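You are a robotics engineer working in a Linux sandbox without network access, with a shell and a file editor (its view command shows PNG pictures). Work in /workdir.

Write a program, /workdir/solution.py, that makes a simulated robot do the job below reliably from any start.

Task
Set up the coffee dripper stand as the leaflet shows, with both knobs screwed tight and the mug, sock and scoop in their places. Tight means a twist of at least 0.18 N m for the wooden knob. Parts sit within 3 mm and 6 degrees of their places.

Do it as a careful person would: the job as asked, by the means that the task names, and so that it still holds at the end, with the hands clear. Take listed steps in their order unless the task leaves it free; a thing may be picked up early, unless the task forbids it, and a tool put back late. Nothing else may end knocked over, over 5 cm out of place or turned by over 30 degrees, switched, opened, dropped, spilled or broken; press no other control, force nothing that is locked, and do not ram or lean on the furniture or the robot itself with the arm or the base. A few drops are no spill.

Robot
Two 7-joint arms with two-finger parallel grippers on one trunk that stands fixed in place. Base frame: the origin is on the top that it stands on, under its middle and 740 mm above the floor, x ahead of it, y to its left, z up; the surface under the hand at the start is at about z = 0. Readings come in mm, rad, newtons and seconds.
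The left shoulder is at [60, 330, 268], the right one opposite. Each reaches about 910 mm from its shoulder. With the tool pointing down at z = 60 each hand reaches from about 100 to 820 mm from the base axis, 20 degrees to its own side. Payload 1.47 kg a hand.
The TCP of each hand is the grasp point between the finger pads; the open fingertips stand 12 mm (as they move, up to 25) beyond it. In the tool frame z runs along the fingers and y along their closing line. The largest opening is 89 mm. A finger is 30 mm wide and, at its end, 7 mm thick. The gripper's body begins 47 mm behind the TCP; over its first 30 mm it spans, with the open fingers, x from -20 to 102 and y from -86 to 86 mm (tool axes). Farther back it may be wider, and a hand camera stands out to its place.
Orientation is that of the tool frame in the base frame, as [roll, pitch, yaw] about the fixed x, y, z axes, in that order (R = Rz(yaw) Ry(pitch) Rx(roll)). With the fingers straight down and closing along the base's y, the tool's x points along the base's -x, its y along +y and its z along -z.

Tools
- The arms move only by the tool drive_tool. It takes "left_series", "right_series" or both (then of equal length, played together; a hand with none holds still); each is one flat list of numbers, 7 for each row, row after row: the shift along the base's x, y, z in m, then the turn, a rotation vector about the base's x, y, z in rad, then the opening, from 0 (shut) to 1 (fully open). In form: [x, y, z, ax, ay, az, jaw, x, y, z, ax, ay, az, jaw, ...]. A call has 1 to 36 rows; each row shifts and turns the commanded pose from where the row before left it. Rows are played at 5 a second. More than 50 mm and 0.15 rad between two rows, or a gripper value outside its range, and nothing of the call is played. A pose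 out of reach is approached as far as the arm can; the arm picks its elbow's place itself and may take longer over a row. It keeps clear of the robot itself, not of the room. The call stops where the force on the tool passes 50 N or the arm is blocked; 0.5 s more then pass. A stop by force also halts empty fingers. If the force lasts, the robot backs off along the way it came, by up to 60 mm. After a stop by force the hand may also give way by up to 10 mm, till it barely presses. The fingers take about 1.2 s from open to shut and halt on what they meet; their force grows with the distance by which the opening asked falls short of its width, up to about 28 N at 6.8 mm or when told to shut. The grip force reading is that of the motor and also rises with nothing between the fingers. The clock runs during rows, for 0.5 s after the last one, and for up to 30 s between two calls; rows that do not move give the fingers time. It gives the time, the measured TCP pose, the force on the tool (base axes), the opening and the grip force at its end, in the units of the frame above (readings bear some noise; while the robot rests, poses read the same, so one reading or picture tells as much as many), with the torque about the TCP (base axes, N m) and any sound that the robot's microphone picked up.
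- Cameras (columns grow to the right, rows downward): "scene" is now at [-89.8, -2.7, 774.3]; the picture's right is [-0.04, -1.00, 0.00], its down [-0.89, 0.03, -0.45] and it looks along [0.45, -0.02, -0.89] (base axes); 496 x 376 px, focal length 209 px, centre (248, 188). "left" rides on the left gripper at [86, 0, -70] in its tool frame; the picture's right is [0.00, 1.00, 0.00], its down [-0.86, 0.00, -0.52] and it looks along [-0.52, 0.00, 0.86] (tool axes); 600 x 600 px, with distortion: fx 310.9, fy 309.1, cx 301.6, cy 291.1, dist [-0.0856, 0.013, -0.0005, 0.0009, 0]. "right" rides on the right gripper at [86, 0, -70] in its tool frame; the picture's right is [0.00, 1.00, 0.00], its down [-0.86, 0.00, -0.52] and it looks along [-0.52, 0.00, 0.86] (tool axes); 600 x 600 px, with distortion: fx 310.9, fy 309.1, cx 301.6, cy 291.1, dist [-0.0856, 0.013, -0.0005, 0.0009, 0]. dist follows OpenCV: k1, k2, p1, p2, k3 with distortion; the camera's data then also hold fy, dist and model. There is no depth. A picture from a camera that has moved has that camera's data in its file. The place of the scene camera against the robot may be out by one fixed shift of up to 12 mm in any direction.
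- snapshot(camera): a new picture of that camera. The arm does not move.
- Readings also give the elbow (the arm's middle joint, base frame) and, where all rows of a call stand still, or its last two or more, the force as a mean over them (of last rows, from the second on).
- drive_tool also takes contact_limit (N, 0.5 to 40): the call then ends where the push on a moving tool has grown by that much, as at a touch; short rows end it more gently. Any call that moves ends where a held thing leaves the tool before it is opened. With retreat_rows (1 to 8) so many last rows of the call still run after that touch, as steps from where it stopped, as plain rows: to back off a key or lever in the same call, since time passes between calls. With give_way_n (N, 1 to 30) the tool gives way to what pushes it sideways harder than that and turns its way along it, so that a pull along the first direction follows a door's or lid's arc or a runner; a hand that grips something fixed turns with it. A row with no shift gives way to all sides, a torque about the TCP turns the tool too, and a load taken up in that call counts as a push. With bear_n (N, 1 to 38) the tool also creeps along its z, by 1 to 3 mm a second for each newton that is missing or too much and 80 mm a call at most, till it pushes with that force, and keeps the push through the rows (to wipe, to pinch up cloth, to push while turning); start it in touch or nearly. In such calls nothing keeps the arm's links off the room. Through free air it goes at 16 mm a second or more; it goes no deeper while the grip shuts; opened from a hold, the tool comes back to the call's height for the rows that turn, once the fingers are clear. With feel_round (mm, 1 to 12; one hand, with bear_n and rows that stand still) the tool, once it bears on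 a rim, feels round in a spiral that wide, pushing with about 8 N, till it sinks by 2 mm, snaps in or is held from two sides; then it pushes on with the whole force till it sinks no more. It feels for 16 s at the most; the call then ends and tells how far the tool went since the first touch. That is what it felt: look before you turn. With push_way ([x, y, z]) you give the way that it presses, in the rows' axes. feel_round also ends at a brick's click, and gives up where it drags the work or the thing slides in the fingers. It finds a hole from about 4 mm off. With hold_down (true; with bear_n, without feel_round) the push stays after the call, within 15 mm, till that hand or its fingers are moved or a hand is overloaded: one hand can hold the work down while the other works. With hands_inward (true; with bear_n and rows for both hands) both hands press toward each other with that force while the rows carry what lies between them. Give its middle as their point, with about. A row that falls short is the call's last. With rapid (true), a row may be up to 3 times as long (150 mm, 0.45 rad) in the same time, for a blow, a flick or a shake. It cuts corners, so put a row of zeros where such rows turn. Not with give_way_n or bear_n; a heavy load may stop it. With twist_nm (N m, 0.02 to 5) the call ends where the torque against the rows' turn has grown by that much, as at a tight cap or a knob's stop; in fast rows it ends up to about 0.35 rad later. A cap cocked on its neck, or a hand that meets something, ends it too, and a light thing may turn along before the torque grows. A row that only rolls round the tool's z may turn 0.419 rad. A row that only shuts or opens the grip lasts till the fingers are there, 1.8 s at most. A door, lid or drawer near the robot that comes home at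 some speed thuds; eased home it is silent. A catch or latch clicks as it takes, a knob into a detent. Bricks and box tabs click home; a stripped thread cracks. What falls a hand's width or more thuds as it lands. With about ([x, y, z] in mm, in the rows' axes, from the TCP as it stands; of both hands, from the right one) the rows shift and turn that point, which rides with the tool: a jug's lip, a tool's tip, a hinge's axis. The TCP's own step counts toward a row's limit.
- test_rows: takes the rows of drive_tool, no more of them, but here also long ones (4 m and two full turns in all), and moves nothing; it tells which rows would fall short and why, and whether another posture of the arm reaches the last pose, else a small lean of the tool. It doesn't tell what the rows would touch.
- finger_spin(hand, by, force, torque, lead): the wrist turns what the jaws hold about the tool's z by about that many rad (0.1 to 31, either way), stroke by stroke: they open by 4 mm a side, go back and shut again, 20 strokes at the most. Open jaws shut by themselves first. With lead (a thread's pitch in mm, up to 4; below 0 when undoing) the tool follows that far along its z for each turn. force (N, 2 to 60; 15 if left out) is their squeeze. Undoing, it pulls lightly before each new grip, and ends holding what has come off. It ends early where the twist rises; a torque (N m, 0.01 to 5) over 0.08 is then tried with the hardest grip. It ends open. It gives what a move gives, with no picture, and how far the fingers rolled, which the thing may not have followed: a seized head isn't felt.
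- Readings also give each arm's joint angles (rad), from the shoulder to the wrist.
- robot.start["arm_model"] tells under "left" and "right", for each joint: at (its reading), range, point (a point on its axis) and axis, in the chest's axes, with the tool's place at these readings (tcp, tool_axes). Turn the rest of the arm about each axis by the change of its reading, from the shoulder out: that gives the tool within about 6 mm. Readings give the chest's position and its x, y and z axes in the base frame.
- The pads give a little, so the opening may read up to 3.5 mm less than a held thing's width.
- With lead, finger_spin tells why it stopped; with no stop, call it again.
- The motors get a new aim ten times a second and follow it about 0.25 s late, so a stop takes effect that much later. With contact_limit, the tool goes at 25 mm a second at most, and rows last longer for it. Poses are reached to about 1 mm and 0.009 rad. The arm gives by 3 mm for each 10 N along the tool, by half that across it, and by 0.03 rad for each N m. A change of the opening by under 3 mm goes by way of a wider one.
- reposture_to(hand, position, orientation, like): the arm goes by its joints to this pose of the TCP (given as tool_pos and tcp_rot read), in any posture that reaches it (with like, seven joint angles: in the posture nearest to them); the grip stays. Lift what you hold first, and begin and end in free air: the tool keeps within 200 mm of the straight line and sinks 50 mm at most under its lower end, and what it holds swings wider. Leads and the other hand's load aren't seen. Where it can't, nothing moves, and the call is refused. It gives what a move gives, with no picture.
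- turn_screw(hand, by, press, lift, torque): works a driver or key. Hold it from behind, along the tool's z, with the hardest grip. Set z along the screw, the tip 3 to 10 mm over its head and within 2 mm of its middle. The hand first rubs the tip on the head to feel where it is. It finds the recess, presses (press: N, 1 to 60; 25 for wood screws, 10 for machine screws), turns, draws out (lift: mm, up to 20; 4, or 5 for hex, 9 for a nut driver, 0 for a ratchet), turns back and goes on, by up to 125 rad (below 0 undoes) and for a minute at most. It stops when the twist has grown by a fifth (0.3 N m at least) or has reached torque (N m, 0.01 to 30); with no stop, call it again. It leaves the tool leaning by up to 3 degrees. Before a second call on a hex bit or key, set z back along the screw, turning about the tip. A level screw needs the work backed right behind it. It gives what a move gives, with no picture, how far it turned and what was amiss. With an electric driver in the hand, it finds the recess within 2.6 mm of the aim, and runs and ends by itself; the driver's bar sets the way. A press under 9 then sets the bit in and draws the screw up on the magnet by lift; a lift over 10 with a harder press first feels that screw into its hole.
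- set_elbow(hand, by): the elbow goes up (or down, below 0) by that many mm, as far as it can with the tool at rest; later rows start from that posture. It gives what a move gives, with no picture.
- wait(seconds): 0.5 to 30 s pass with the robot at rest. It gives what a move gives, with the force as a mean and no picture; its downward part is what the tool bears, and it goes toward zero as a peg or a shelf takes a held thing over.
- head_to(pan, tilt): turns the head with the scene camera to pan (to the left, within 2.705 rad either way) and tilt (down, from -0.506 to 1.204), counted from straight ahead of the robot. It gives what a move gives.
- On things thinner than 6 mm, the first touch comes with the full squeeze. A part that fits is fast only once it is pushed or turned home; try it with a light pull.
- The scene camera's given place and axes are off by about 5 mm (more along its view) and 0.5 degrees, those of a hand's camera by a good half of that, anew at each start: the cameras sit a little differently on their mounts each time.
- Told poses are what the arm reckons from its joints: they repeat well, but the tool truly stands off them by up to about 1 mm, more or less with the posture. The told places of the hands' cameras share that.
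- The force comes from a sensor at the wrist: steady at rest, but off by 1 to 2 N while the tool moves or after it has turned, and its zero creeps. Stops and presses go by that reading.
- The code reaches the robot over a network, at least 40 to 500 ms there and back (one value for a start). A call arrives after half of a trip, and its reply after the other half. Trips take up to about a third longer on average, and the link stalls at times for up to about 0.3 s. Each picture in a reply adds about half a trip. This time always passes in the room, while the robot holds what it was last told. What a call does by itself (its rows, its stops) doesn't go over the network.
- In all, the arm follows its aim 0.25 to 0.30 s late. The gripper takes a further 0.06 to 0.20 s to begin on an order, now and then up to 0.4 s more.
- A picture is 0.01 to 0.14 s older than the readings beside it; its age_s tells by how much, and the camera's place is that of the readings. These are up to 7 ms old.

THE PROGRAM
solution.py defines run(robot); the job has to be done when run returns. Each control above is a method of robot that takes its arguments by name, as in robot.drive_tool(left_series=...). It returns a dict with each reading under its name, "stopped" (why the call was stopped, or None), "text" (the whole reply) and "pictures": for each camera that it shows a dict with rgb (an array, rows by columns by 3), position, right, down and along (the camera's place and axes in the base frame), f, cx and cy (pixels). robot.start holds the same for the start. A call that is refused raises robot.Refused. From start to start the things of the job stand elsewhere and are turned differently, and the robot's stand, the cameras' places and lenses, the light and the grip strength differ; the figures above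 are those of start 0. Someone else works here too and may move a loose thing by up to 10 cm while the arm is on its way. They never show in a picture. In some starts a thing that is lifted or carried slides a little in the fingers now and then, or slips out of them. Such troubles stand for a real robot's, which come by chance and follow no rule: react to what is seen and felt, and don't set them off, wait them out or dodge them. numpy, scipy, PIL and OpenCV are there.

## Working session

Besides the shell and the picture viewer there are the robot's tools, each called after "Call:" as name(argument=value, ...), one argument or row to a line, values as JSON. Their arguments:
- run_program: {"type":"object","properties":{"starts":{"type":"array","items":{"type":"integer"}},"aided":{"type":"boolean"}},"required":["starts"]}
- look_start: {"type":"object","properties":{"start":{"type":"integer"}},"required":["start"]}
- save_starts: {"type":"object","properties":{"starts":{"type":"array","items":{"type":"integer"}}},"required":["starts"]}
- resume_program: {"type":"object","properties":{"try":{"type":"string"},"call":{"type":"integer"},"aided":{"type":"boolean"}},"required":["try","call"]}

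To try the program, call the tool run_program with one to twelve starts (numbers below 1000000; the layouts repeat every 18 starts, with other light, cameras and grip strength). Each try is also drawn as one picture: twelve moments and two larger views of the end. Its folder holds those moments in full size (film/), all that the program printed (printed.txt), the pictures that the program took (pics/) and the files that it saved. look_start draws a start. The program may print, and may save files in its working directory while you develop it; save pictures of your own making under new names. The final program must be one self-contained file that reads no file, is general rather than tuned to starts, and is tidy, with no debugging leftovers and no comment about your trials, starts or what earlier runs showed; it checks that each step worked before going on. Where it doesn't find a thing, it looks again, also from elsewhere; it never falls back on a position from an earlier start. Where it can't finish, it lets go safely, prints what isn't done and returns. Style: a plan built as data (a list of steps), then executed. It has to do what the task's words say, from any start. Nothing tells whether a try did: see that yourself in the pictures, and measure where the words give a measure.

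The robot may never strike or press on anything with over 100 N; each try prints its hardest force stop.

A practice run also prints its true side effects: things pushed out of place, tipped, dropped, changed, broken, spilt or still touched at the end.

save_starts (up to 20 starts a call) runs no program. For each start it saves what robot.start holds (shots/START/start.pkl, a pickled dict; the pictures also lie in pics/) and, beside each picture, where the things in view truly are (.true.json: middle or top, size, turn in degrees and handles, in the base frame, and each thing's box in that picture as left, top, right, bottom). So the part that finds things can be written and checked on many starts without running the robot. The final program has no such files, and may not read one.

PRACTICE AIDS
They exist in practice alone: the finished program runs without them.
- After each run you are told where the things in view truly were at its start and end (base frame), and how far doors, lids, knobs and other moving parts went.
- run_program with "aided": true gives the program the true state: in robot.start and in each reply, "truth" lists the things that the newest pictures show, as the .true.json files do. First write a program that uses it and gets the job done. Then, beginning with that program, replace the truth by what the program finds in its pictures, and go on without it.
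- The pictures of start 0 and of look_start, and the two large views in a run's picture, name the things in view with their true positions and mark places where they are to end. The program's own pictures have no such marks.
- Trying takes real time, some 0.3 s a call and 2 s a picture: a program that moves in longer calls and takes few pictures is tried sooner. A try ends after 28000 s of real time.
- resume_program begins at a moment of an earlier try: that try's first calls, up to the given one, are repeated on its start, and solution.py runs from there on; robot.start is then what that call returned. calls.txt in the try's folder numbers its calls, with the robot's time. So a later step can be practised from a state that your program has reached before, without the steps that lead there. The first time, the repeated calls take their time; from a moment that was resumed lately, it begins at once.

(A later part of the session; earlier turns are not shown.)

```bash
cd /workdir; ls -la . src dev; wc -l src/*; cat build.py
```

```text
.:
total 152
drwxr-xr-x  8 agent agent   4096 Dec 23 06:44 .
drwxr-xr-x 22 root  root    4096 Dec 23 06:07 ..
-rw-r--r--  1 agent agent    379 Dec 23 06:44 build.py
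drwxr-xr-x  3 agent agent   4096 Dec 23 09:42 dev
-rw-r--r--  1 agent agent    797 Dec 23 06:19 k0.py
-rw-r--r--  1 agent agent    506 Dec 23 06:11 lay.py
-rw-r--r--  1 agent agent    802 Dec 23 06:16 mont.py
drwxr-xr-x  2 agent agent   4096 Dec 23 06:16 pics
drwxr-xr-x 36 agent agent   4096 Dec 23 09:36 runs
drwxr-xr-x 20 agent agent   4096 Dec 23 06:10 shots
-rw-r--r--  1 agent agent 101991 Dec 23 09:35 solution.py
drwxr-xr-x  2 agent agent   4096 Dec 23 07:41 src
drwxr-xr-x  3 agent agent   4096 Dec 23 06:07 start0

dev:
total 204
drwxr-xr-x 3 agent agent  4096 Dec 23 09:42 .
drwxr-xr-x 8 agent agent  4096 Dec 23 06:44 ..
drwxr-xr-x 2 agent agent  4096 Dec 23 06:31 __pycache__
-rw-r--r-- 1 agent agent  6414 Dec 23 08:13 data.py
-rw-r--r-- 1 agent agent  1017 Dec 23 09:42 diag.py
-rw-r--r-- 1 agent agent  3210 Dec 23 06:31 ex.py
-rw-r--r-- 1 agent agent   789 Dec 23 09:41 feas.py
-rw-r--r-- 1 agent agent  3005 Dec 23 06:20 kin.py
-rw-r--r-- 1 agent agent 98158 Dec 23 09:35 lib.py
-rw-r--r-- 1 agent agent  2141 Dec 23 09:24 logged.py
-rw-r--r-- 1 agent agent  3227 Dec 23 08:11 mock.py
-rw-r--r-- 1 agent agent  1308 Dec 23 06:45 ovl.py
-rw-r--r-- 1 agent agent   595 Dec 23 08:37 r_full.py
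-rw-r--r-- 1 agent agent  1690 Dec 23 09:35 r_screw.py
-rw-r--r-- 1 agent agent   571 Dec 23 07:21 r_survey.py
-rw-r--r-- 1 agent agent   687 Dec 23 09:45 t.py
-rw-r--r-- 1 agent agent   283 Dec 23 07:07 t2.py
-rw-r--r-- 1 agent agent  3602 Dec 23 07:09 tables.pkl
-rw-r--r-- 1 agent agent 29278 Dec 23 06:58 truth.pkl
-rw-r--r-- 1 agent agent  2018 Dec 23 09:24 viz.py

src:
total 132
drwxr-xr-x 2 agent agent  4096 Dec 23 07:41 .
drwxr-xr-x 8 agent agent  4096 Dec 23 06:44 ..
-rw-r--r-- 1 agent agent  7612 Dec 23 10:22 10_geometry.py
-rw-r--r-- 1 agent agent  9022 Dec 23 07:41 20_arm.py
-rw-r--r-- 1 agent agent 11961 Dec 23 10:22 30_parts.py
-rw-r--r-- 1 agent agent 12300 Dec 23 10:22 40_world.py
-rw-r--r-- 1 agent agent  8318 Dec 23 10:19 50_body.py
-rw-r--r-- 1 agent agent  6919 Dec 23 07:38 60_views.py
-rw-r--r-- 1 agent agent  9542 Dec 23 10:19 62_search.py
-rw-r--r-- 1 agent agent  9965 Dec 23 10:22 64_fit.py
-rw-r--r-- 1 agent agent 12171 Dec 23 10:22 66_eyes.py
-rw-r--r-- 1 agent agent  9284 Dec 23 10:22 70_planner.py
-rw-r--r-- 1 agent agent  8037 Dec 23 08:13 80_work.py
   223 src/10_geometry.py
   173 src/20_arm.py
   216 src/30_parts.py
   238 src/40_world.py
   173 src/50_body.py
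   132 src/60_views.py
   160 src/62_search.py
   182 src/64_fit.py
   225 src/66_eyes.py
   172 src/70_planner.py
   157 src/80_work.py
  2051 total
import glob,sys
s=''.join(open(f).read() for f in sorted(glob.glob('/workdir/src/*.py')))
open('/workdir/dev/lib.py','w').write(s)
if len(sys.argv)>1 and sys.argv[1]=='final': open('/workdir/solution.py','w').write(s)
elif len(sys.argv)>1 and sys.argv[1]!='lib': open('/workdir/solution.py','w').write(s+'\n\n'+''.join(open(f'/workdir/dev/{a}.py').read() for a in sys.argv[1:]))
```

```bash
cd /workdir; cat src/00*.py src/10*.py src/20*.py 2>/dev/null
```

```text
"""Sets up the coffee dripper stand as its leaflet shows.

Lengths are in mm, angles in rad unless a name or a helper says degrees. A pose is a 4 x 4 matrix in the base frame.
"""
import itertools
from contextlib import suppress
from dataclasses import dataclass

import cv2
import numpy as np
from scipy import ndimage
from scipy.spatial import ConvexHull
from scipy.spatial.distance import cdist
from scipy.spatial.transform import Rotation

X, Y, Z = np.eye(3)
inverse = np.linalg.inv
norm = np.linalg.norm


class Trouble(Exception):
    """An action did not work out; the step it belongs to may try again."""


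class Refusal(Trouble):
    """The robot did not accept a call, and nothing moved."""


class Blocked(Trouble):
    """No free way was found for an arm."""


class Lost(Trouble):
    """A thing was looked for everywhere, in vain."""


# ------------------------------------------------------------------------------------------------------- geometry

def unit(v):
    return v / np.maximum(norm(v, axis=-1, keepdims=True), 1e-9)


def axis_rotation(axis, angle):
    """Rotation matrices about the coordinate axis 0, 1 or 2, for one angle or an array of them."""
    i, j = (axis + 1) % 3, (axis + 2) % 3
    out = np.zeros(np.shape(angle) + (3, 3))
    out[..., axis, axis] = 1
    out[..., i, i] = out[..., j, j] = np.cos(angle)
    out[..., j, i] = np.sin(angle)
    out[..., i, j] = -out[..., j, i]
    return out


def make_pose(position=(0, 0, 0), rotation=np.eye(3)):
    pose = np.eye(4)
    pose[:3, :3], pose[:3, 3] = rotation, position
    return pose


def shift(x=0.0, y=0.0, z=0.0):
    return make_pose((x, y, z))


def turn(axis, degrees):
    return make_pose(rotation=axis_rotation(axis, np.radians(degrees)))


def raised(pose, height):
    return shift(z=height) @ pose


def swung(pose, point, degrees):
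    """A pose turned about the vertical through a point."""
    return shift(*point) @ turn(2, degrees) @ shift(*-point) @ pose


def apply(pose, points):
    return np.asarray(points, float) @ pose[:3, :3].T + pose[:3, 3]


def rotation_vector(rotation):
    return Rotation.from_matrix(rotation).as_rotvec()


def roll_pitch_yaw(pose):
    yaw = np.arctan2(pose[1, 0], pose[0, 0])
    rest = axis_rotation(2, -yaw) @ pose[:3, :3]
    return [float(angle) for angle in (np.arctan2(-rest[1, 2], rest[1, 1]), np.arctan2(-rest[2, 0], rest[0, 0]), yaw)]


def from_twist(twist):
    return make_pose(twist[:3], Rotation.from_rotvec(twist[3:]).as_matrix())


def to_twist(pose):
    return np.r_[pose[:3, 3], rotation_vector(pose[:3, :3])]


def difference(start, end):
    """Shift and rotation vector, in base axes, that lead from one pose to another."""
    return np.r_[end[:3, 3] - start[:3, 3], rotation_vector(end[:3, :3] @ start[:3, :3].T)]


def gap(a, b):
    """Distance in mm and angle in degrees between two poses."""
    d = difference(a, b)
    return norm(d[:3]), np.degrees(norm(d[3:]))


def between(start, end, fraction):
    d = difference(start, end) * fraction
    return make_pose(start[:3, 3] + d[:3], Rotation.from_rotvec(d[3:]).as_matrix() @ start[:3, :3])


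def heading(vector):
    return np.degrees(np.arctan2(vector[1], vector[0]))


def direction(degrees, elevation=0.0):
    a, e = np.radians(degrees), np.radians(elevation)
    return np.array([np.cos(a) * np.cos(e), np.sin(a) * np.cos(e), np.sin(e)])


def wrap(degrees):
    return (degrees + 180) % 360 - 180


def tilt_of(pose):
    return np.degrees(np.arccos(np.clip(pose[2, 2], -1, 1)))


def evenly_spread(count):
    """Points in the unit cube, in an order that keeps any first few of them evenly spread."""
    return (0.5 + np.outer(np.arange(count), (0.8191725, 0.6710436, 0.5497005))) % 1


def on_table(x, y, yaw=0.0):
    return shift(x, y) @ turn(2, yaw)


def pointing_down(yaw, lean=0.0):
    """Tool orientation with the camera on the side `yaw`; `lean` swings the fingers toward that side (degrees)."""
    return turn(2, yaw) @ turn(0, 180) @ turn(1, lean)


# --------------------------------------------------------------------------------------------------------- shapes

class Solid:
    """A convex piece. Cameras see the hull of its corners; clearance is measured to its box or cylinder."""

    def __init__(self, corners, frame=np.eye(4), round_=False):
        corners = np.asarray(corners, float)
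        low, high = corners.min(0), corners.max(0)
        self.half, self.round = (high - low) / 2, round_
        self.frame = frame @ shift(*(low + high) / 2)
        self.corners = apply(frame, corners)
        planes = ConvexHull(self.corners).equations
        self.planes = planes[np.unique(planes.round(4), axis=0, return_index=True)[1]]
        self.radius = norm(self.corners - self.frame[:3, 3], axis=1).max()

    def distance(self, points):
        """Signed distance of points given in the frame of the thing that this piece belongs to."""
        local = np.abs((points - self.frame[:3, 3]) @ self.frame[:3, :3])
        if self.round:
            excess = np.stack([np.hypot(local[..., 0], local[..., 1]) - self.half[0], local[..., 2] - self.half[2]], -1)
        else:
            excess = local - self.half
        return norm(np.maximum(excess, 0), axis=-1) + np.minimum(excess.max(-1), 0)

    def edges(self):
        """Each edge as its two ends, the planes of its two faces and a direction that leads away from the piece."""
        hull = ConvexHull(self.corners)
        return [(np.delete(self.corners[hull.simplices[face]], corner, 0), hull.equations[[face, other]],
                 hull.equations[[face, other], :3].sum(0))
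                for (face, corner), other in np.ndenumerate(hull.neighbors)
                if face < other and hull.equations[face, :3] @ hull.equations[other, :3] < 0.9999]

    def contains(self, points):
        return (points @ self.planes[:, :3].T + self.planes[:, 3]).max(-1) < 0

    def crossing(self, origin, rays):
        """Where each ray, origin + t * ray, enters and leaves the piece; it misses where entry > exit."""
        height = self.planes[:, :3] @ origin + self.planes[:, 3]
        slope = rays @ self.planes[:, :3].T
        t = -height / np.where(np.abs(slope) < 1e-9, 1e-9, slope)
        return np.where(slope <= -1e-9, t, -1e9).max(1), np.where(slope > -1e-9, t, 1e9).min(1)


def ring(radius, z, x=0.0, y=0.0, count=32):
    a = np.arange(count) * 2 * np.pi / count
    return np.c_[x + radius * np.cos(a), y + radius * np.sin(a), np.full(count, float(z))]


def square(half, z, x=0.0, y=0.0):
    return np.array([[x + half * i, y + half * j, z] for i, j in ((1, 1), (-1, 1), (-1, -1), (1, -1))], float)


def box(xs, ys, zs, frame=np.eye(4)):
    return Solid(list(itertools.product(xs, ys, zs)), frame)


def prism(outline, zs):
    return Solid([(x, y, z) for x, y in outline for z in zs])


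def lathe(profile, frame=np.eye(4), count=32):
    """A turned piece; the profile lists (radius, height)."""
    return Solid(np.concatenate([ring(r, z, count=count) for r, z in profile]), frame, round_=True)


def rod(start, end, radius, count=12):
    start, end = np.array(start, float), np.array(end, float)
    along = Rotation.align_vectors([unit(end - start)], [Z])[0].as_matrix()
    return lathe([(radius, 0), (radius, norm(end - start))], make_pose(start, along), count)


def quartered(points):
    """An outline given in its first quadrant, mirrored into all four."""
    return [(i * x, j * y) for x, y in points for i in (1, -1) for j in (1, -1)]


def ball_row(start, end, count, radius):
    return np.c_[np.linspace(start, end, count), np.full(count, float(radius))]


# ---------------------------------------------------------------------------------------------------- the robot

HANDS = ("left", "right")
OTHER = {"left": "right", "right": "left"}
SIDE = {"left": -1.0, "right": 1.0}
SHOULDER = {"left": np.array([60, 330, 268.0]), "right": np.array([60, -330, 268.0])}
UPPER_ARM, FOREARM, WRIST_TO_TCP = np.array([[52.5, 0, 293], [-77.5, 0, 342.5], [-76, 0, 246.8]])
TOOL_FLIP = np.diag([-1.0, -1.0, 1.0])
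JOINT_LOW = np.array([-3.054, -2.024, -3.054, -0.052, -3.054, -1.658, -3.054])
JOINT_HIGH = np.array([3.054, 2.059, 3.054, 3.159, 3.054, 3.106, 3.054])
FULL_OPENING = 88.8
CAMERA_IN_TOOL = shift(86, 0, -70) @ turn(1, -31.2) @ turn(2, 90)

# Balls (x, y, z, radius) that cover the right arm, link by link: (joint that carries them, its origin, balls).
LINK_BALLS = (
    (1, "shoulder", [(0, 86, -25, 52), (0, 86, 35, 52), (0, 86, 100, 52), (0, 20, 118, 52), (0, 0, 180, 50),
                     (0, 0, 240, 50)]),
    (2, "shoulder", [(15, 15, 293, 56), (52, 35, 293, 50), (52, -40, 293, 50)]),
    (3, "elbow", [(0, -70, 0, 50), (-38, -72, 35, 46), (-77, -70, 75, 52), (-77, 0, 68, 52), (-77, 0, 130, 50),
                  (-77, 0, 185, 50)]),
    (4, "wrist", [(0, -20, -115, 50), (0, -55, -65, 42), (0, -58, 0, 46)]),
    (5, "wrist", [(0, 0, 0, 48), (-76, 0, -12, 48), (-76, 0, 38, 48)]),
)
LINK_COUNT = sum(len(balls) for _, _, balls in LINK_BALLS)
UPPER_COUNT, OUTER_START = 6, 15

TRUNK = [rod((0, 0, 80), (-175, 0, 850), 21), box((-132, 82), (-28, 28), (0, 100)),
         lathe([(54, 0), (54, 55)], shift(-12)), box((-230, -40), (-90, 90), (680, 900))]
COLUMNS = [piece for hand in HANDS for piece in (lathe([(53, 0), (53, 322)], shift(*SHOULDER[hand][:2]), 16),
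                                                 lathe([(65, 0), (65, 12)], shift(*SHOULDER[hand][:2]), 16),
                                                 box((-115, 0), (-30, 30), (0, 48), shift(*SHOULDER[hand][:2])))]


def joint_signs(hand):
    return np.where(np.arange(7) % 2, 1.0, SIDE[hand])


def arm_frames(hand, joints):
    """Link orientations and the shoulder, elbow, wrist and TCP points, for one posture or an array of them."""
    joints = np.asarray(joints) * joint_signs(hand)
    links = list(itertools.accumulate((axis_rotation(1 if j % 2 else 2, joints[..., j]) for j in range(7)), np.matmul))
    elbow = SHOULDER[hand] + links[2] @ UPPER_ARM
    wrist = elbow + links[3] @ FOREARM
    return links, {"shoulder": SHOULDER[hand], "elbow": elbow, "wrist": wrist, "tcp": wrist + links[5] @ WRIST_TO_TCP}


def tool_pose(hand, joints):
    links, points = arm_frames(hand, joints)
    return make_pose(points["tcp"], links[6] @ TOOL_FLIP)


def postures(hand, pose, samples=160):
    """Joint angles that reach a pose, sampled over the last joint."""
    last = np.linspace(JOINT_LOW[6], JOINT_HIGH[6], samples)
    wrist_frame = pose[:3, :3] @ TOOL_FLIP @ axis_rotation(2, -last)
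    reach = pose[:3, 3] - wrist_frame @ WRIST_TO_TCP - SHOULDER[hand]
    toward, bend_axis = unit(reach), wrist_frame[:, :, 1]
    a, b = norm(UPPER_ARM), norm(FOREARM)
    cos_elbow = ((reach ** 2).sum(1) - a * a - b * b) / (2 * a * b)
    elbow = np.arccos(np.clip(cos_elbow, -1, 1)) + np.arctan2(*UPPER_ARM[::2]) - np.arctan2(*FOREARM[::2])
    folded = UPPER_ARM + axis_rotation(1, elbow) @ FOREARM
    offset = np.arctan2(folded[:, 0], folded[:, 2])
    along = (toward * bend_axis).sum(1)
    across = bend_axis - along[:, None] * toward
    cosine = -along / np.tan(elbow - offset) / np.maximum(norm(across, axis=1), 1e-9)
    valid = (np.abs(cosine) < 1) & (np.abs(cos_elbow) < 0.995)
    across, sine = unit(across), np.sqrt(np.clip(1 - cosine ** 2, 0, 1))
    found = []
    for sign in (1, -1):
        t = cosine[:, None] * across + sign * sine[:, None] * np.cross(toward, across)
        upper = np.stack([t, np.cross(toward, t), toward], -1) @ axis_rotation(1, -offset)
        wrist = np.swapaxes(upper @ axis_rotation(1, elbow), 1, 2) @ wrist_frame
        for flip in (1, -1):
            joints = np.stack([np.arctan2(flip * upper[:, 1, 2], flip * upper[:, 0, 2]),
                               flip * np.arccos(np.clip(upper[:, 2, 2], -1, 1)),
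                               np.arctan2(flip * upper[:, 2, 1], -flip * upper[:, 2, 0]), elbow,
                               np.arctan2(-wrist[:, 0, 1], wrist[:, 1, 1]),
                               np.arctan2(-wrist[:, 2, 0], wrist[:, 2, 2]), last], 1) * joint_signs(hand)
            found.append(joints[valid & (limit_margin(joints) > 0.04)])
    return np.concatenate(found)


def limit_margin(joints):
    return np.minimum(joints - JOINT_LOW, JOINT_HIGH - joints).min(-1)


def swivel(hand, joints):
    """How far the elbow is turned away from its highest place."""
    points = arm_frames(hand, joints)[1]
    toward, elbow = unit(points["wrist"] - SHOULDER[hand]), points["elbow"] - SHOULDER[hand]
    side = unit(np.cross(Z, toward))
    return np.arctan2((elbow * side).sum(-1), (elbow * np.cross(toward, side)).sum(-1))


def follow(hand, joints, poses):
    """The postures that drive_tool passes on its way through the poses; None where the arm cannot follow."""
    passed, signs = [joints], joint_signs(hand)
    for goal in poses:
        start = tool_pose(hand, joints)
        distance, angle = gap(start, goal)
        steps = int(max(distance / 15, angle / 5)) + 1
        for k in range(steps):
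            links, points = arm_frames(hand, joints)
            axes = np.array([links[j][:, 1 if j % 2 else 2] * signs[j] for j in range(7)])
            origins = np.array([points[name] for name in ("shoulder",) * 3 + ("elbow", "wrist", "wrist", "tcp")])
            jacobian = np.c_[np.cross(axes, points["tcp"] - origins), axes].T
            error = difference(make_pose(points["tcp"], links[6] @ TOOL_FLIP), goal) / (steps - k)
            change = jacobian.T @ np.linalg.solve(jacobian @ jacobian.T + 1e-6 * np.eye(6), error)
            joints = joints + change
            if np.abs(change).max() > 0.25 or limit_margin(joints) < 0.04:
                return None
            passed.append(joints)
    return np.array(passed)


def tip_reach(opening):
    """How far the fingertips stand beyond the TCP; the fingers swing forward as they shut."""
    return 25.1 - 62 + np.sqrt(62 ** 2 - ((opening - 14) / 2) ** 2)


def link_outset(opening):
    """Place (y, z) of the outer corner of a finger's linkage."""
    return np.interp(opening, (0, 44, 89), (46, 62, 78)), np.interp(opening, (0, 44, 89), (-40, -50, -70))


def finger_balls(opening):
    tip, half = tip_reach(opening), opening / 2
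    balls = [ball_row((-12.5, side * (half + y), tip - z), (12.5, side * (half + y), tip - z), count, radius)
             for side in (1, -1) for y, z, radius, count in ((3.5, 3.5, 3.5, 4), (8, 15, 5, 3), (8, 28, 5, 3))]
    return np.concatenate(balls)


def palm_balls(opening):
    tip, half = tip_reach(opening), opening / 2
    y, z = link_outset(opening)
    balls = [(0, 0, -165, 46), (0, -42, -167, 14), (0, 42, -167, 14), (-45, 0, -92, 22), (-45, 0, -112, 22),
             (94, 0, -84, 23), (62, 0, -107, 12)]
    for side in (1, -1):
        balls += [(8, side * (half + 9), tip - 45, 12), (-8, side * (half + 9), tip - 45, 12), (0, side * y, z, 12),
                  (0, side * (y + half + 9) / 2, (z + tip - 45) / 2, 12), (0, side * 34, -68, 27),
                  (0, side * 24, -100, 34), (0, side * 14, -135, 40)]
    return np.array(balls + [(0, 0, -70, 26)], float)


def hand_solids(opening):
    """The gripper in its tool frame, drawn a little large: what it hides from a camera."""
    tip, half = tip_reach(opening), opening / 2
    y, z = link_outset(opening)
    solids = [Solid([(i * dx, j * dy, dz) for dx, dy, dz in ((22, 56, -47), (40, 50, -160), (40, 40, -200))
                     for i in (1, -1) for j in (1, -1)]), box((-60, -30), (-19, 19), (-124, -80))]
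    for side in (1, -1):
        solids += [box((-17.5, 17.5), (side * (half - 1), side * (half + 8.5)), (tip - 14, tip + 1.5)),
                   box((-17.5, 17.5), (side * (half - 1), side * (half + 15)), (tip - 48, tip - 9)),
                   Solid([(x, side * yy, zz) for x in (-17, 17) for yy, zz in (
                       (half + 3, tip - 38), (half + 21, tip - 40), (y + 9, z), (45, -98), (half / 2, -50))])]
    return solids


CAMERA_HOUSING = [box((72, 116), (-19, 19), (-105, -64)), rod((35, 0, -125), (85, 0, -92), 8, 6)]


def link_balls(hand, joints):
    """Centres (..., n, 3) and radii of the balls that cover an arm, with the tool's place and orientation."""
    links, points = arm_frames(hand, joints)
    centres, radii = [], []
    for joint, origin, balls in LINK_BALLS:
        balls = np.array(balls, float)
        local = balls[:, :3] * (1, SIDE[hand], 1)
        centres.append(local @ np.swapaxes(links[joint], -1, -2) + points[origin][..., None, :])
        radii.append(balls[:, 3])
    return np.concatenate(centres, -2), np.concatenate(radii), points["tcp"], links[6] @ TOOL_FLIP
```

```bash
cd /workdir; cat src/30*.py src/40*.py
```

```text
# ----------------------------------------------------------------------------------------------------- the things

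@dataclass
class Grasp:
    pose: np.ndarray
    width: float
    opening: float
    cost: float = 0.0
    for_turning: bool = False


def pinches(point, down, closing, reach, leans, width, opening, slide=12.0, cost=0.0, for_turning=False):
    """Grasps at a point, one pair for each lean; the lowest finger corner passes the point by `reach` along `down`."""
    point, down, closing = (np.array(v, float) for v in (point, down, closing))
    along, found = np.cross(closing, down), []
    for lean in leans:
        cos, sin = np.cos(np.radians(lean)), np.sin(np.radians(lean))
        approach = down * cos + along * sin
        tcp = point - down * (tip_reach(width) * cos + 16 * abs(sin) - reach) - along * slide * sin
        for y in (closing, -closing):
            pose = make_pose(tcp, np.c_[np.cross(y, approach), y, approach])
            found.append(Grasp(pose, width, opening, cost + abs(lean) / 100, for_turning))
    return found


class Shape:
    """A kind of thing in its own frame: what it looks like, how it can lie on a table and where it can be held.

    pieces maps a colour to convex solids, and holes are cut out of them. It is laid out on one of the directions in
    downs or stood at one of the heights, and may fall on those in falls. twins are the poses in which it is the same,
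    lookalikes those that only a close look tells apart.
    """

    def __init__(self, pieces, holes=(), downs=(-Z,), heights=(), falls=(), twins=(), lookalikes=(), spins=False,
                 balls=(), grasps=()):
        self.solids = [solid for solids in pieces.values() for solid in solids]
        self.colours = [colour for colour, solids in pieces.items() for _ in solids]
        self.holes, self.grasps, self.spins = list(holes), list(grasps), spins
        self.twins, self.lookalikes = [np.eye(4), *twins], list(lookalikes)
        self.balls = np.concatenate(balls) if len(balls) else np.zeros((0, 4))
        self.corners = np.concatenate([solid.corners for solid in self.solids])
        self.centre = (self.corners.min(0) + self.corners.max(0)) / 2
        self.radius = norm(self.corners - self.centre, axis=1).max()
        self.rests = [self.resting_on(np.array(down, float)) for down in (*downs, *falls)]
        self.starts = self.rests[:len(downs)] + [shift(z=height) for height in heights]
        self.lies = self.starts + self.rests[len(downs):]
        self.dots, self.normals, self.dot_colours, self.dot_area = self.sprinkle(700)
        edges = [(*edge, colour, isinstance(piece, Hole)) for piece, colour in itertools.zip_longest(
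            self.solids + self.holes, self.colours, fillvalue=self.colours[0]) for edge in piece.edges()]
        self.edge_ends, self.edge_faces, self.edge_away, self.edge_colours, self.edge_is_rim = map(np.array, zip(*edges))

    def resting_on(self, down):
        faces = ConvexHull(self.corners).equations
        face = faces[np.argmax(faces[:, :3] @ down)]
        return make_pose((0, 0, -face[3]), Rotation.align_vectors([-Z], [face[:3]])[0].as_matrix())

    def sprinkle(self, count):
        """Points spread evenly over the outer surface, with their normals, colours and the area that each stands for."""
        triangles, normals, owners = [], [], []
        for index, solid in enumerate(self.solids):
            hull = ConvexHull(solid.corners)
            triangles += list(solid.corners[hull.simplices])
            normals += list(hull.equations[:, :3])
            owners += [index] * len(hull.simplices)
        triangles = np.array(triangles)
        areas = norm(np.cross(triangles[:, 1] - triangles[:, 0], triangles[:, 2] - triangles[:, 0]), axis=1) / 2
        pick, depth, side = evenly_spread(count).T
        chosen = np.searchsorted(np.cumsum(areas), pick * areas.sum())
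        shares = np.c_[1 - depth ** 0.5, depth ** 0.5 * (1 - side), depth ** 0.5 * side]
        dots = np.einsum("nk,nkj->nj", shares, triangles[chosen])
        normals = np.array(normals)[chosen]
        keep = np.ones(count, bool)
        for solid in self.solids:
            keep &= ~solid.contains(dots + 0.5 * normals)
        for hole in self.holes:
            keep &= ~hole.contains(dots - 0.5 * normals)
        colours = np.array(self.colours)[np.array(owners)[chosen]]
        return dots[keep], normals[keep], colours[keep], areas.sum() / count

    def distance(self, points):
        distance = np.min([solid.distance(points) for solid in self.solids], axis=0)
        for hole in self.holes:
            distance = np.maximum(distance, -hole.distance(points))
        return distance

    def first_hit(self, origin, rays):
        """The least t at which origin + t * ray is inside the material."""
        spans = [hole.crossing(origin, rays) for hole in self.holes]
        first = np.full(len(rays), np.inf)
        for solid in self.solids:
            enter, leave = solid.crossing(origin, rays)
            for hole_enter, hole_leave in spans:
                enter = np.where((hole_enter <= enter + 1e-6) & (enter <= hole_leave), hole_leave, enter)
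            first = np.where((enter < leave - 1e-6) & (leave > 0), np.minimum(first, enter), first)
        return first


class Hole(Solid):
    """A convex cut between two rims; each rim is an edge that cameras can see, unless it is marked as faint."""

    def __init__(self, mouth, floor, through=False, faint=False):
        outward = unit(mouth.mean(0) - floor.mean(0))
        super().__init__(np.r_[mouth + 30 * outward, mouth, floor - 30 * through * outward], round_=len(mouth) > 4)
        self.rims = [] if faint else [mouth, floor] if through else [mouth]

    def edges(self):
        always_shown = np.array([[0, 0, 0, 1.0], [0, 0, 0, -1.0]])
        return [(np.array([start, end]), always_shown, rim.mean(0) - (start + end) / 2)
                for rim in self.rims for start, end in zip(rim, np.roll(rim, 1, 0))]


def bevelled(half, z, bevel=1.0):
    return [(x, y, z) for x, y in quartered([(half, half - bevel), (half - bevel, half)])]


def round_grasps(point, azimuths, reach, leans, width, opening, **options):
    """Pinches from above across a thing that is round about its z."""
    return [grasp for azimuth in azimuths
            for grasp in pinches(point, -Z, direction(azimuth), reach, leans, width, opening, **options)]


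POST_X, POST_Y, BASE_HEIGHT, TOP_HEIGHT = 68.0, 5.0, 22.0, 14.0
TENON, SHOULDER_HEIGHT, STUD_TIP = 15.0, 200.0, 222.0
SCOOP_HOLE = (68.0, -44.0)

BASE = Shape(
    {"red wood": [box((-95, 95), (-65, 65), (0, BASE_HEIGHT))]},
    holes=[Hole(square(6.65, BASE_HEIGHT, x, POST_Y), square(6.65, 5, x, POST_Y)) for x in (-POST_X, POST_X)] + [
        Hole(ring(5.4, BASE_HEIGHT, *SCOOP_HOLE, 16), ring(5.4, 4, *SCOOP_HOLE, 16)),
        Hole(ring(30.75, BASE_HEIGHT, 0, POST_Y), ring(30.75, 18, 0, POST_Y), faint=True)],
    lookalikes=[turn(2, 180)])

MUG = Shape(
    {"blue": [lathe([(25.5, 0), (28.5, 3), (28.5, 66)]), rod((28, 0, 55), (47, 0, 55), 2.75),
              rod((49.3, 0, 53), (49.3, 0, 22), 2.75), rod((28, 0, 17), (47, 0, 20), 2.75)]},
    holes=[Hole(ring(26, 66), ring(26, 3), faint=True)],
    falls=[(0.5, 0.87, 0), (0.5, -0.87, 0), Z],
    balls=[np.c_[ring(19, z, count=8), np.full(8, 10)] for z in (10, 33, 56)] + [ball_row((45, 0, 22), (45, 0, 52), 3, 8)],
    grasps=round_grasps((0, 0, 48), (60, 75, 90, 105, 120), 10, (0, 20, -20, 45, -45), 57, 82)
    + [grasp for side in (57, -57) for grasp in pinches(
        (0, 0, 36), direction(side), direction(side + 90), 10, (0, 30, -30, 55, -55), 57, 82, cost=1)])

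POST = Shape(
    {"light wood": [Solid(bevelled(10, TENON) + bevelled(10, SHOULDER_HEIGHT)),
                    Solid(bevelled(5.8, 0, 0.5) + bevelled(6.5, 1, 0.5) + bevelled(6.5, TENON, 0.5))],
     "brass": [lathe([(3, SHOULDER_HEIGHT), (3, STUD_TIP)], count=16)]},
    downs=[X], twins=[turn(2, angle) for angle in (90, 180, 270)], lookalikes=[shift(z=215) @ turn(1, 180)],
    balls=[ball_row((0, 0, 25), (0, 0, 190), 12, 11), ball_row((0, 0, 7), (0, 0, 215), 2, 7)],
    grasps=[grasp for side in (0, 90, 180, 270) for off in (0, 22, -22, 42, -42) for grasp in pinches(
        (0, 0, 113 + off), direction(side), direction(side + 90), 8.5, (0, 15, 30, 45, -20), 20, 40, cost=abs(off) / 25)])

TOP = Shape(
    {"red wood": [prism(quartered([(88, 12), (86, 17), (81, 19)]), (0, TOP_HEIGHT)),
                  prism(quartered([(47, 19), (26, 45.5)]), (0, TOP_HEIGHT))]},
    holes=[Hole(ring(r, TOP_HEIGHT, x, count=n), ring(r, 0, x, count=n), through=True)
           for r, x, n in ((30, 0, 32), (3.65, POST_X, 12), (3.65, -POST_X, 12))],
    twins=[turn(2, 180)],
    balls=[ball_row((-79, y, 7), (79, y, 7), 10, 9) for y in (-11, 11)] + [np.c_[ring(39, 7, count=14), np.full(14, 9)]],
    grasps=[grasp for side in (1, -1) for grasp in pinches((0, side * 35.7, 7), -Z, Y, 5.5, (0, 15, -15), 20.6, 36)])

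KNOB = Shape(
    {"red wood": [lathe([(11.5, 0), (13.8, 3), (13.8, 19), (11, 25)], count=24)]},
    holes=[Hole(ring(3.2, 0, count=12), ring(3.2, 9, count=12)), Hole(ring(10.8, 25, count=24), ring(10.8, 24.9, count=24))],
    falls=[X, Z], spins=True, balls=[ball_row((0, 0, 12.5), (0, 0, 12.5), 1, 12.5)],
    grasps=round_grasps((0, 0, 12.5), range(0, 180, 30), 5.5, (0,), 27.5, 46, for_turning=True)
    + pinches((0, 0, 12.5), -Z, Y, 11, (45, -45), 27.5, 50, slide=25)
    + pinches((0, 0, 12.5), Z, Y, 11, (45, -45), 27.5, 50, slide=25))

SOCK = Shape(
    {"cloth": [lathe([(36, 0), (37, 1.5), (37, 3.5), (36, 5)]), lathe([(28, 0), (15, -68), (5, -80)])],
     "light wood": [rod((0, -50, 9), (0, -95, 9), 7, 16)]},
    holes=[Hole(ring(27, 5), ring(13, -66), faint=True)],
    downs=[(0.89, -0.33, -0.31), (-0.89, -0.33, -0.31)], heights=(92, 81), falls=[Z],
    lookalikes=[turn(2, 139), turn(2, -139)],
    balls=[np.c_[ring(33, 3, count=12), np.full(12, 5)], ball_row((0, -45, 9), (0, -88, 9), 4, 7),
           [(0, 0, -12, 26), (0, 0, -35, 21), (0, 0, -55, 17), (0, 0, -68, 12)]],
    grasps=[grasp for roll in (0, 20, -20, 40, -40, 55, -55, 70, -70, 85, -85, 180) for grasp in pinches(
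        (0, -71, 9), apply(turn(1, roll), -Z), apply(turn(1, roll), X), 8, (0, 20, -20, 40, -40), 14, 34,
        cost=abs(roll) / 200)])

SCOOP = Shape(
    {"light wood": [lathe([(3, 0), (5, 2.5), (5, 80)], count=16),
                    lathe([(17, -10), (17, -2), (15.5, 5), (12, 10)], shift(z=94) @ turn(0, -90))]},
    downs=[(0, -1, -0.07)], falls=[(0, 1, -0.07)],
    balls=[ball_row((0, 0, 5), (0, 0, 72), 7, 5), [(x, 0, 94 + z, 10) for x in (-6, 6) for z in (-6, 6)]],
    grasps=[grasp for side in (1, -1) for grasp in pinches((0, 0, 94), side * Y, X, 7, (0, 20, -20, 35, -35, 50, -50), 34, 52,
                                                           slide=16)]
    + [grasp for side in range(0, 360, 20) for grasp in pinches(
        (0, 0, 55), direction(side), direction(side + 90), 17, (15, 30, 40), 10, 30, slide=0, cost=0.3, for_turning=True)])

BEAKER = Shape({"clay": [lathe([(31, 0), (34.5, 6), (34.5, 92)])]}, holes=[Hole(ring(30, 92), ring(30, 6), faint=True)],
               spins=True)

BLOCK = Shape({"red wood": [box((-30, 30), (-30, 30), (0, 26))]})

SHEET, SHEET_HALF = shift(y=-96.5) @ turn(0, -30) @ shift(z=153), np.array([210.0, 153.0])
LEAFLET = Shape({"paper": [box((-210, 210), (0, 3), (-153, 153), SHEET)]}, downs=(), heights=(0,))
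LEAFLET_PROP = [box((-210, 210), (-60, 97), (0, 40)), box((-210, 210), (0, 97), (0, 160)),
                box((-210, 210), (40, 70), (0, 262))]


@dataclass(eq=False)
class Thing:
    """A thing in the room. While a hand holds it, in_tool is its pose in that hand's tool frame."""
    name: str
    shape: Shape
    pose: np.ndarray = None
    holder: str = None
    in_tool: np.ndarray = None
    seat: np.ndarray = None

    @property
    def centre(self):
        return apply(self.pose, self.shape.centre)


# ------------------------------------------------------------------------------------- what is where, and room to move

TABLE_HALF, PLANK = np.array([600.0, 375.0]), 125.0
WALL_BEHIND_TABLE, CEILING = 90.0, 900.0
FAR = 40.0
TRAVEL_SLACK = 14.0
JOINT_LEVER = np.array([750, 750, 550, 550, 300, 300, 150.0])


class World:
    """The program's belief: the table (x along it, y toward the wall), the things, and the state of both arms.

    The arms keep above `floor`, which is raised for as long as there may be things that have not been found. `booked`
    lists postures that an arm is about to take, and that the other arm has to leave free.
    """

    def __init__(self):
        self.table, self.floor = None, 0.0
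        self.things = [Thing(name, shape) for name, shape in (
            ("leaflet", LEAFLET), ("base", BASE), ("top", TOP), ("post A", POST), ("post B", POST), ("mug", MUG),
            ("beaker", BEAKER), ("sock", SOCK), ("block", BLOCK), ("scoop", SCOOP), ("knob A", KNOB),
            ("knob B", KNOB))]
        self.joints, self.tool, self.opening = {}, {}, {}
        self.booked = {hand: [] for hand in HANDS}

    def __getitem__(self, name):
        return next(thing for thing in self.things if thing.name == name)

    def located(self):
        return [thing for thing in self.things if thing.pose is not None]

    def load_of(self, hand):
        return next((thing for thing in self.things if thing.holder == hand), None)

    def frame(self):
        """The base and what stands on it to carry the other parts."""
        return [thing for thing in self.located()
                if thing.shape is BASE or thing.seat is not None and thing.shape in (POST, TOP)]

    def put(self, thing, pose):
        """Records a thing's pose; what sits on the base follows the base."""
        thing.pose = pose
        if thing.holder:
            thing.in_tool = inverse(self.tool[thing.holder]) @ pose
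        elif thing.seat is not None:
            thing.seat = inverse(self["base"].pose) @ pose
        elif thing.shape is BASE:
            for part in self.things:
                if part.seat is not None:
                    part.pose = pose @ part.seat

    def forget(self, thing):
        """Records that it is not known where a thing is, nor what sits on it."""
        riders = [part for part in self.things if part.seat is not None] if thing.shape is BASE else []
        for part in (thing, *riders):
            part.pose = None
        thing.seat = None

    def drop(self, thing):
        """Records that a thing has fallen, for a first guess straight down."""
        rest = thing.shape.rests[0]
        thing.holder, thing.pose = None, shift(*(thing.centre - apply(rest, thing.shape.centre))[:2]) @ rest

    def inside_table(self, points):
        """How far points lie inside the table's outline; negative beyond it."""
        return (TABLE_HALF - np.abs(apply(inverse(self.table), points)[..., :2])).min(-1)

    def arm_balls(self, hand, joints=None):
        """Rows of (x, y, z, radius) that cover an arm and its gripper, as it stands or in another posture."""
        centres, radii, position, rotation = link_balls(hand, self.joints[hand] if joints is None else joints)
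        gripper = np.r_[palm_balls(self.opening[hand]), finger_balls(self.opening[hand])]
        return np.r_[np.c_[centres, radii], np.c_[gripper[:, :3] @ rotation.T + position, gripper[:, 3]]]


class Mover:
    """Measures the room around one arm, with its fingers at some opening and perhaps a load in them.

    A clearance is what is left after the safety margins, so anything from zero up is fine. `seating` leaves the load
    itself out, for moves that end in touch; `alone` assumes that the other arm will have made way.
    """

    def __init__(self, world, hand, opening, load=None, in_tool=None, slack=0.0, seating=False, alone=False):
        self.world, self.hand, self.slack = world, hand, slack
        groups = [palm_balls(opening) + (0, 0, 0, 4), finger_balls(opening) + (0, 0, 0, 0.5)]
        if load and not seating:
            groups.append(np.c_[apply(in_tool, load.shape.balls[:, :3]), load.shape.balls[:, 3]])
        self.balls = np.concatenate(groups) + (0, 0, 0, slack)
        self.obstacles = [(inverse(thing.pose), thing.centre, thing.shape.radius, thing.shape, 2.0)
                          for thing in world.located() if thing is not load and thing.shape is not LEAFLET]
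        self.obstacles += [(np.eye(4), solid.frame[:3, 3], solid.radius, solid, 3.0) for solid in TRUNK]
        leaflet = world["leaflet"].pose
        if leaflet is not None:
            self.obstacles += [(inverse(leaflet), apply(leaflet, solid.frame[:3, 3]), solid.radius, solid, 10.0)
                               for solid in LEAFLET.solids + LEAFLET_PROP]
        self.columns = [(np.eye(4), solid.frame[:3, 3], solid.radius, solid, 2.0) for solid in COLUMNS]
        self.other_arm = None if alone else np.concatenate(
            [world.arm_balls(OTHER[hand], joints) for joints in [None, *world.booked[OTHER[hand]]]])

    def room(self, points, radii, columns=True, floor=True):
        """Least clearance of each set of balls, points (n, balls, 3), to all that is not this arm."""
        wall = TABLE_HALF[1] + WALL_BEHIND_TABLE - (points - self.world.table[:3, 3]) @ self.world.table[:3, 1]
        left = np.min([CEILING - points[..., 2], wall] + [points[..., 2] - self.world.floor] * floor, axis=0)
        left = np.minimum(left - radii, FAR).ravel()
        flat, needed = points.reshape(-1, 3), np.tile(radii, len(points))
        obstacles = self.obstacles + (self.columns if columns else [])
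        near = cdist([o[1] for o in obstacles], flat) - needed < np.array([[o[2] + o[4] + FAR] for o in obstacles])
        for (to_local, _, _, body, margin), rows in zip(obstacles, near):
            if rows.any():
                left[rows] = np.minimum(left[rows], body.distance(apply(to_local, flat[rows])) - needed[rows] - margin)
        if self.other_arm is not None:
            left = np.minimum(left, (cdist(flat, self.other_arm[:, :3]) - self.other_arm[:, 3]).min(1) - needed - 6)
        return left.reshape(len(points), -1).min(1)

    def hand_points(self, positions, rotations):
        return self.balls[:, :3] @ np.swapaxes(rotations, 1, 2) + positions[:, None]

    def hand_room(self, poses):
        poses = np.asarray(poses)
        return self.room(self.hand_points(poses[:, :3, 3], poses[:, :3, :3]), self.balls[:, 3])

    def arm_room(self, joints):
        centres, radii, positions, rotations = link_balls(self.hand, joints)
        points = np.concatenate([centres, self.hand_points(positions, rotations)], 1)
        needed = np.r_[radii + 10 + self.slack / 2, self.balls[:, 3]]
        own = norm(points[:, OUTER_START:, None] - centres[:, None, :UPPER_COUNT + 1], axis=-1)
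        own = (own - needed[OUTER_START:, None] - radii[:UPPER_COUNT + 1]).min((1, 2))
        return np.min([own, self.room(points[:, :UPPER_COUNT], needed[:UPPER_COUNT], columns=False),
                       self.room(points[:, UPPER_COUNT:], needed[UPPER_COUNT:])], axis=0)

    def ranked_postures(self, pose):
        """The postures that reach a pose with room to spare, the most comfortable first, and their costs."""
        joints = postures(self.hand, pose, 120)
        cost = (0.5 * swivel(self.hand, joints) ** 2 + 4 * np.maximum(0.4 - limit_margin(joints), 0)
                + 3 * np.maximum(0.25 - np.abs(joints[:, 1]), 0) + 2 * np.maximum(0.3 - np.abs(joints[:, 5]), 0)
                + 0.12 * (joints[:, [2, 4]] ** 2).sum(1)
                + np.abs(joints - self.world.joints[self.hand]) @ JOINT_LEVER / 12000)
        joints, cost = joints[cost < 5], cost[cost < 5]
        if not len(joints):
            return joints, cost
        room = self.arm_room(joints)
        cost = cost + (FAR - room) / 80
        order = [i for i in np.argsort(cost) if room[i] >= 0]
        return joints[order], cost[order]

    def free_swing(self, joints, point, most):
        """How far, up to `most` degrees, the tool can swing about the vertical through a point; and the postures."""
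        tool, passed = tool_pose(self.hand, joints), [joints]
        angles = np.linspace(0, most, int(abs(most) / 5) + 1)
        for angle in angles[1:]:
            way = follow(self.hand, passed[-1], [swung(tool, point, angle)])
            if way is None or limit_margin(way[-1]) < 0.25:
                break
            passed.append(way[-1])
        count = 1 + np.cumprod(self.arm_room(np.array(passed))[1:] >= 0).sum()
        return angles[count - 1], passed[:count]

    def route(self, start, goal):
        """Postures that lead from start to goal by straight moves of the joints, or None."""
        ends = np.array([start, goal])
        ends_room = self.arm_room(ends)[:, None]

        def advance(a, b):
            """b if the move from a to b is free, or else a posture short of what is in the way."""
            line = np.linspace(a, b, int(np.abs(b - a) @ JOINT_LEVER / 25) + 2)
            for first in range(0, len(line), 24):
                samples = line[first:first + 24]
                allowed = (ends_room - 1 + 0.03 * np.abs(samples - ends[:, None]) @ JOINT_LEVER).min(0)
                blocked = self.arm_room(samples) < np.minimum(allowed, 0)
                if blocked.any():
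                    return line[int(0.7 * (first + blocked.argmax()))]
            return b

        def is_free(a, b):
            return advance(a, b) is b

        if is_free(start, goal):
            return [start, goal]
        for height in (70, 150):
            lifts = [follow(self.hand, end, [raised(tool_pose(self.hand, end), height)]) for end in ends]
            path = [start, *(lift[-1] for lift in lifts if lift is not None), goal]
            if all(map(is_free, path, path[1:])):
                return shortened(path, is_free)
        path = grow_trees(start, goal, advance)
        return path and shortened(path, is_free)


def length(path):
    """The effort of a path of postures; a move across the table comes to about 1."""
    return (np.abs(np.diff(path, axis=0)) @ JOINT_LEVER).sum() / 2500


def folded_postures(roll):
    """Postures with the hand drawn in high up and pointing down, all round the shoulder."""
    return np.array([(swing, lift, 0, bend, 0, np.pi - lift - bend, roll) for swing in np.arange(-2.8, 2.9, 0.35)
                     for lift, bend in ((-0.3, 1.9), (-0.2, 1.4), (-0.6, 1.9))])


def grow_trees(start, goal, advance, rounds=250):
    """Joins two postures by growing a random tree from each toward the other."""
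    random = np.random.default_rng(1)
    trees, hubs = [[[start]], [[goal]]], folded_postures((start[6] + goal[6]) / 2)

    def grow(tree, target):
        branch = min(tree, key=lambda branch: np.abs(branch[-1] - target) @ JOINT_LEVER)
        node = advance(branch[-1], target)
        if (node != branch[-1]).any():
            tree.append(branch + [node])
        return branch + [node]

    for count in range(rounds):
        target = start + random.random() * (goal - start)
        if count % 3 == 0:
            target = hubs[np.argmin(np.abs(hubs[:, 0] - target[0]) + random.random(len(hubs)))]
        target = target + random.normal(0, (0.3 + count / 200) * (0.3 if count % 3 == 0 else 1), 7)
        branch = grow(trees[count % 2], np.clip(target, JOINT_LOW + 0.15, JOINT_HIGH - 0.15))
        facing = grow(trees[1 - count % 2], branch[-1])
        if facing[-1] is branch[-1]:
            path = branch + facing[-2::-1]
            return path[::-1] if count % 2 else path
    return None


def shortened(path, is_free):
    """Drops the corners of a path that are not needed and draws the others in."""
    for pull in (1.0, 0.6, 0.3, 1.0):
        index = 1
        while index < len(path) - 1:
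            before, corner, after = path[index - 1:index + 2]
            if pull == 1.0 and is_free(before, after):
                path = path[:index] + path[index + 1:]
                continue
            drawn = corner + pull * ((before + after) / 2 - corner)
            if pull < 1.0 and is_free(before, drawn) and is_free(drawn, after):
                path = path[:index] + [drawn] + path[index + 1:]
            index += 1
    return path
```

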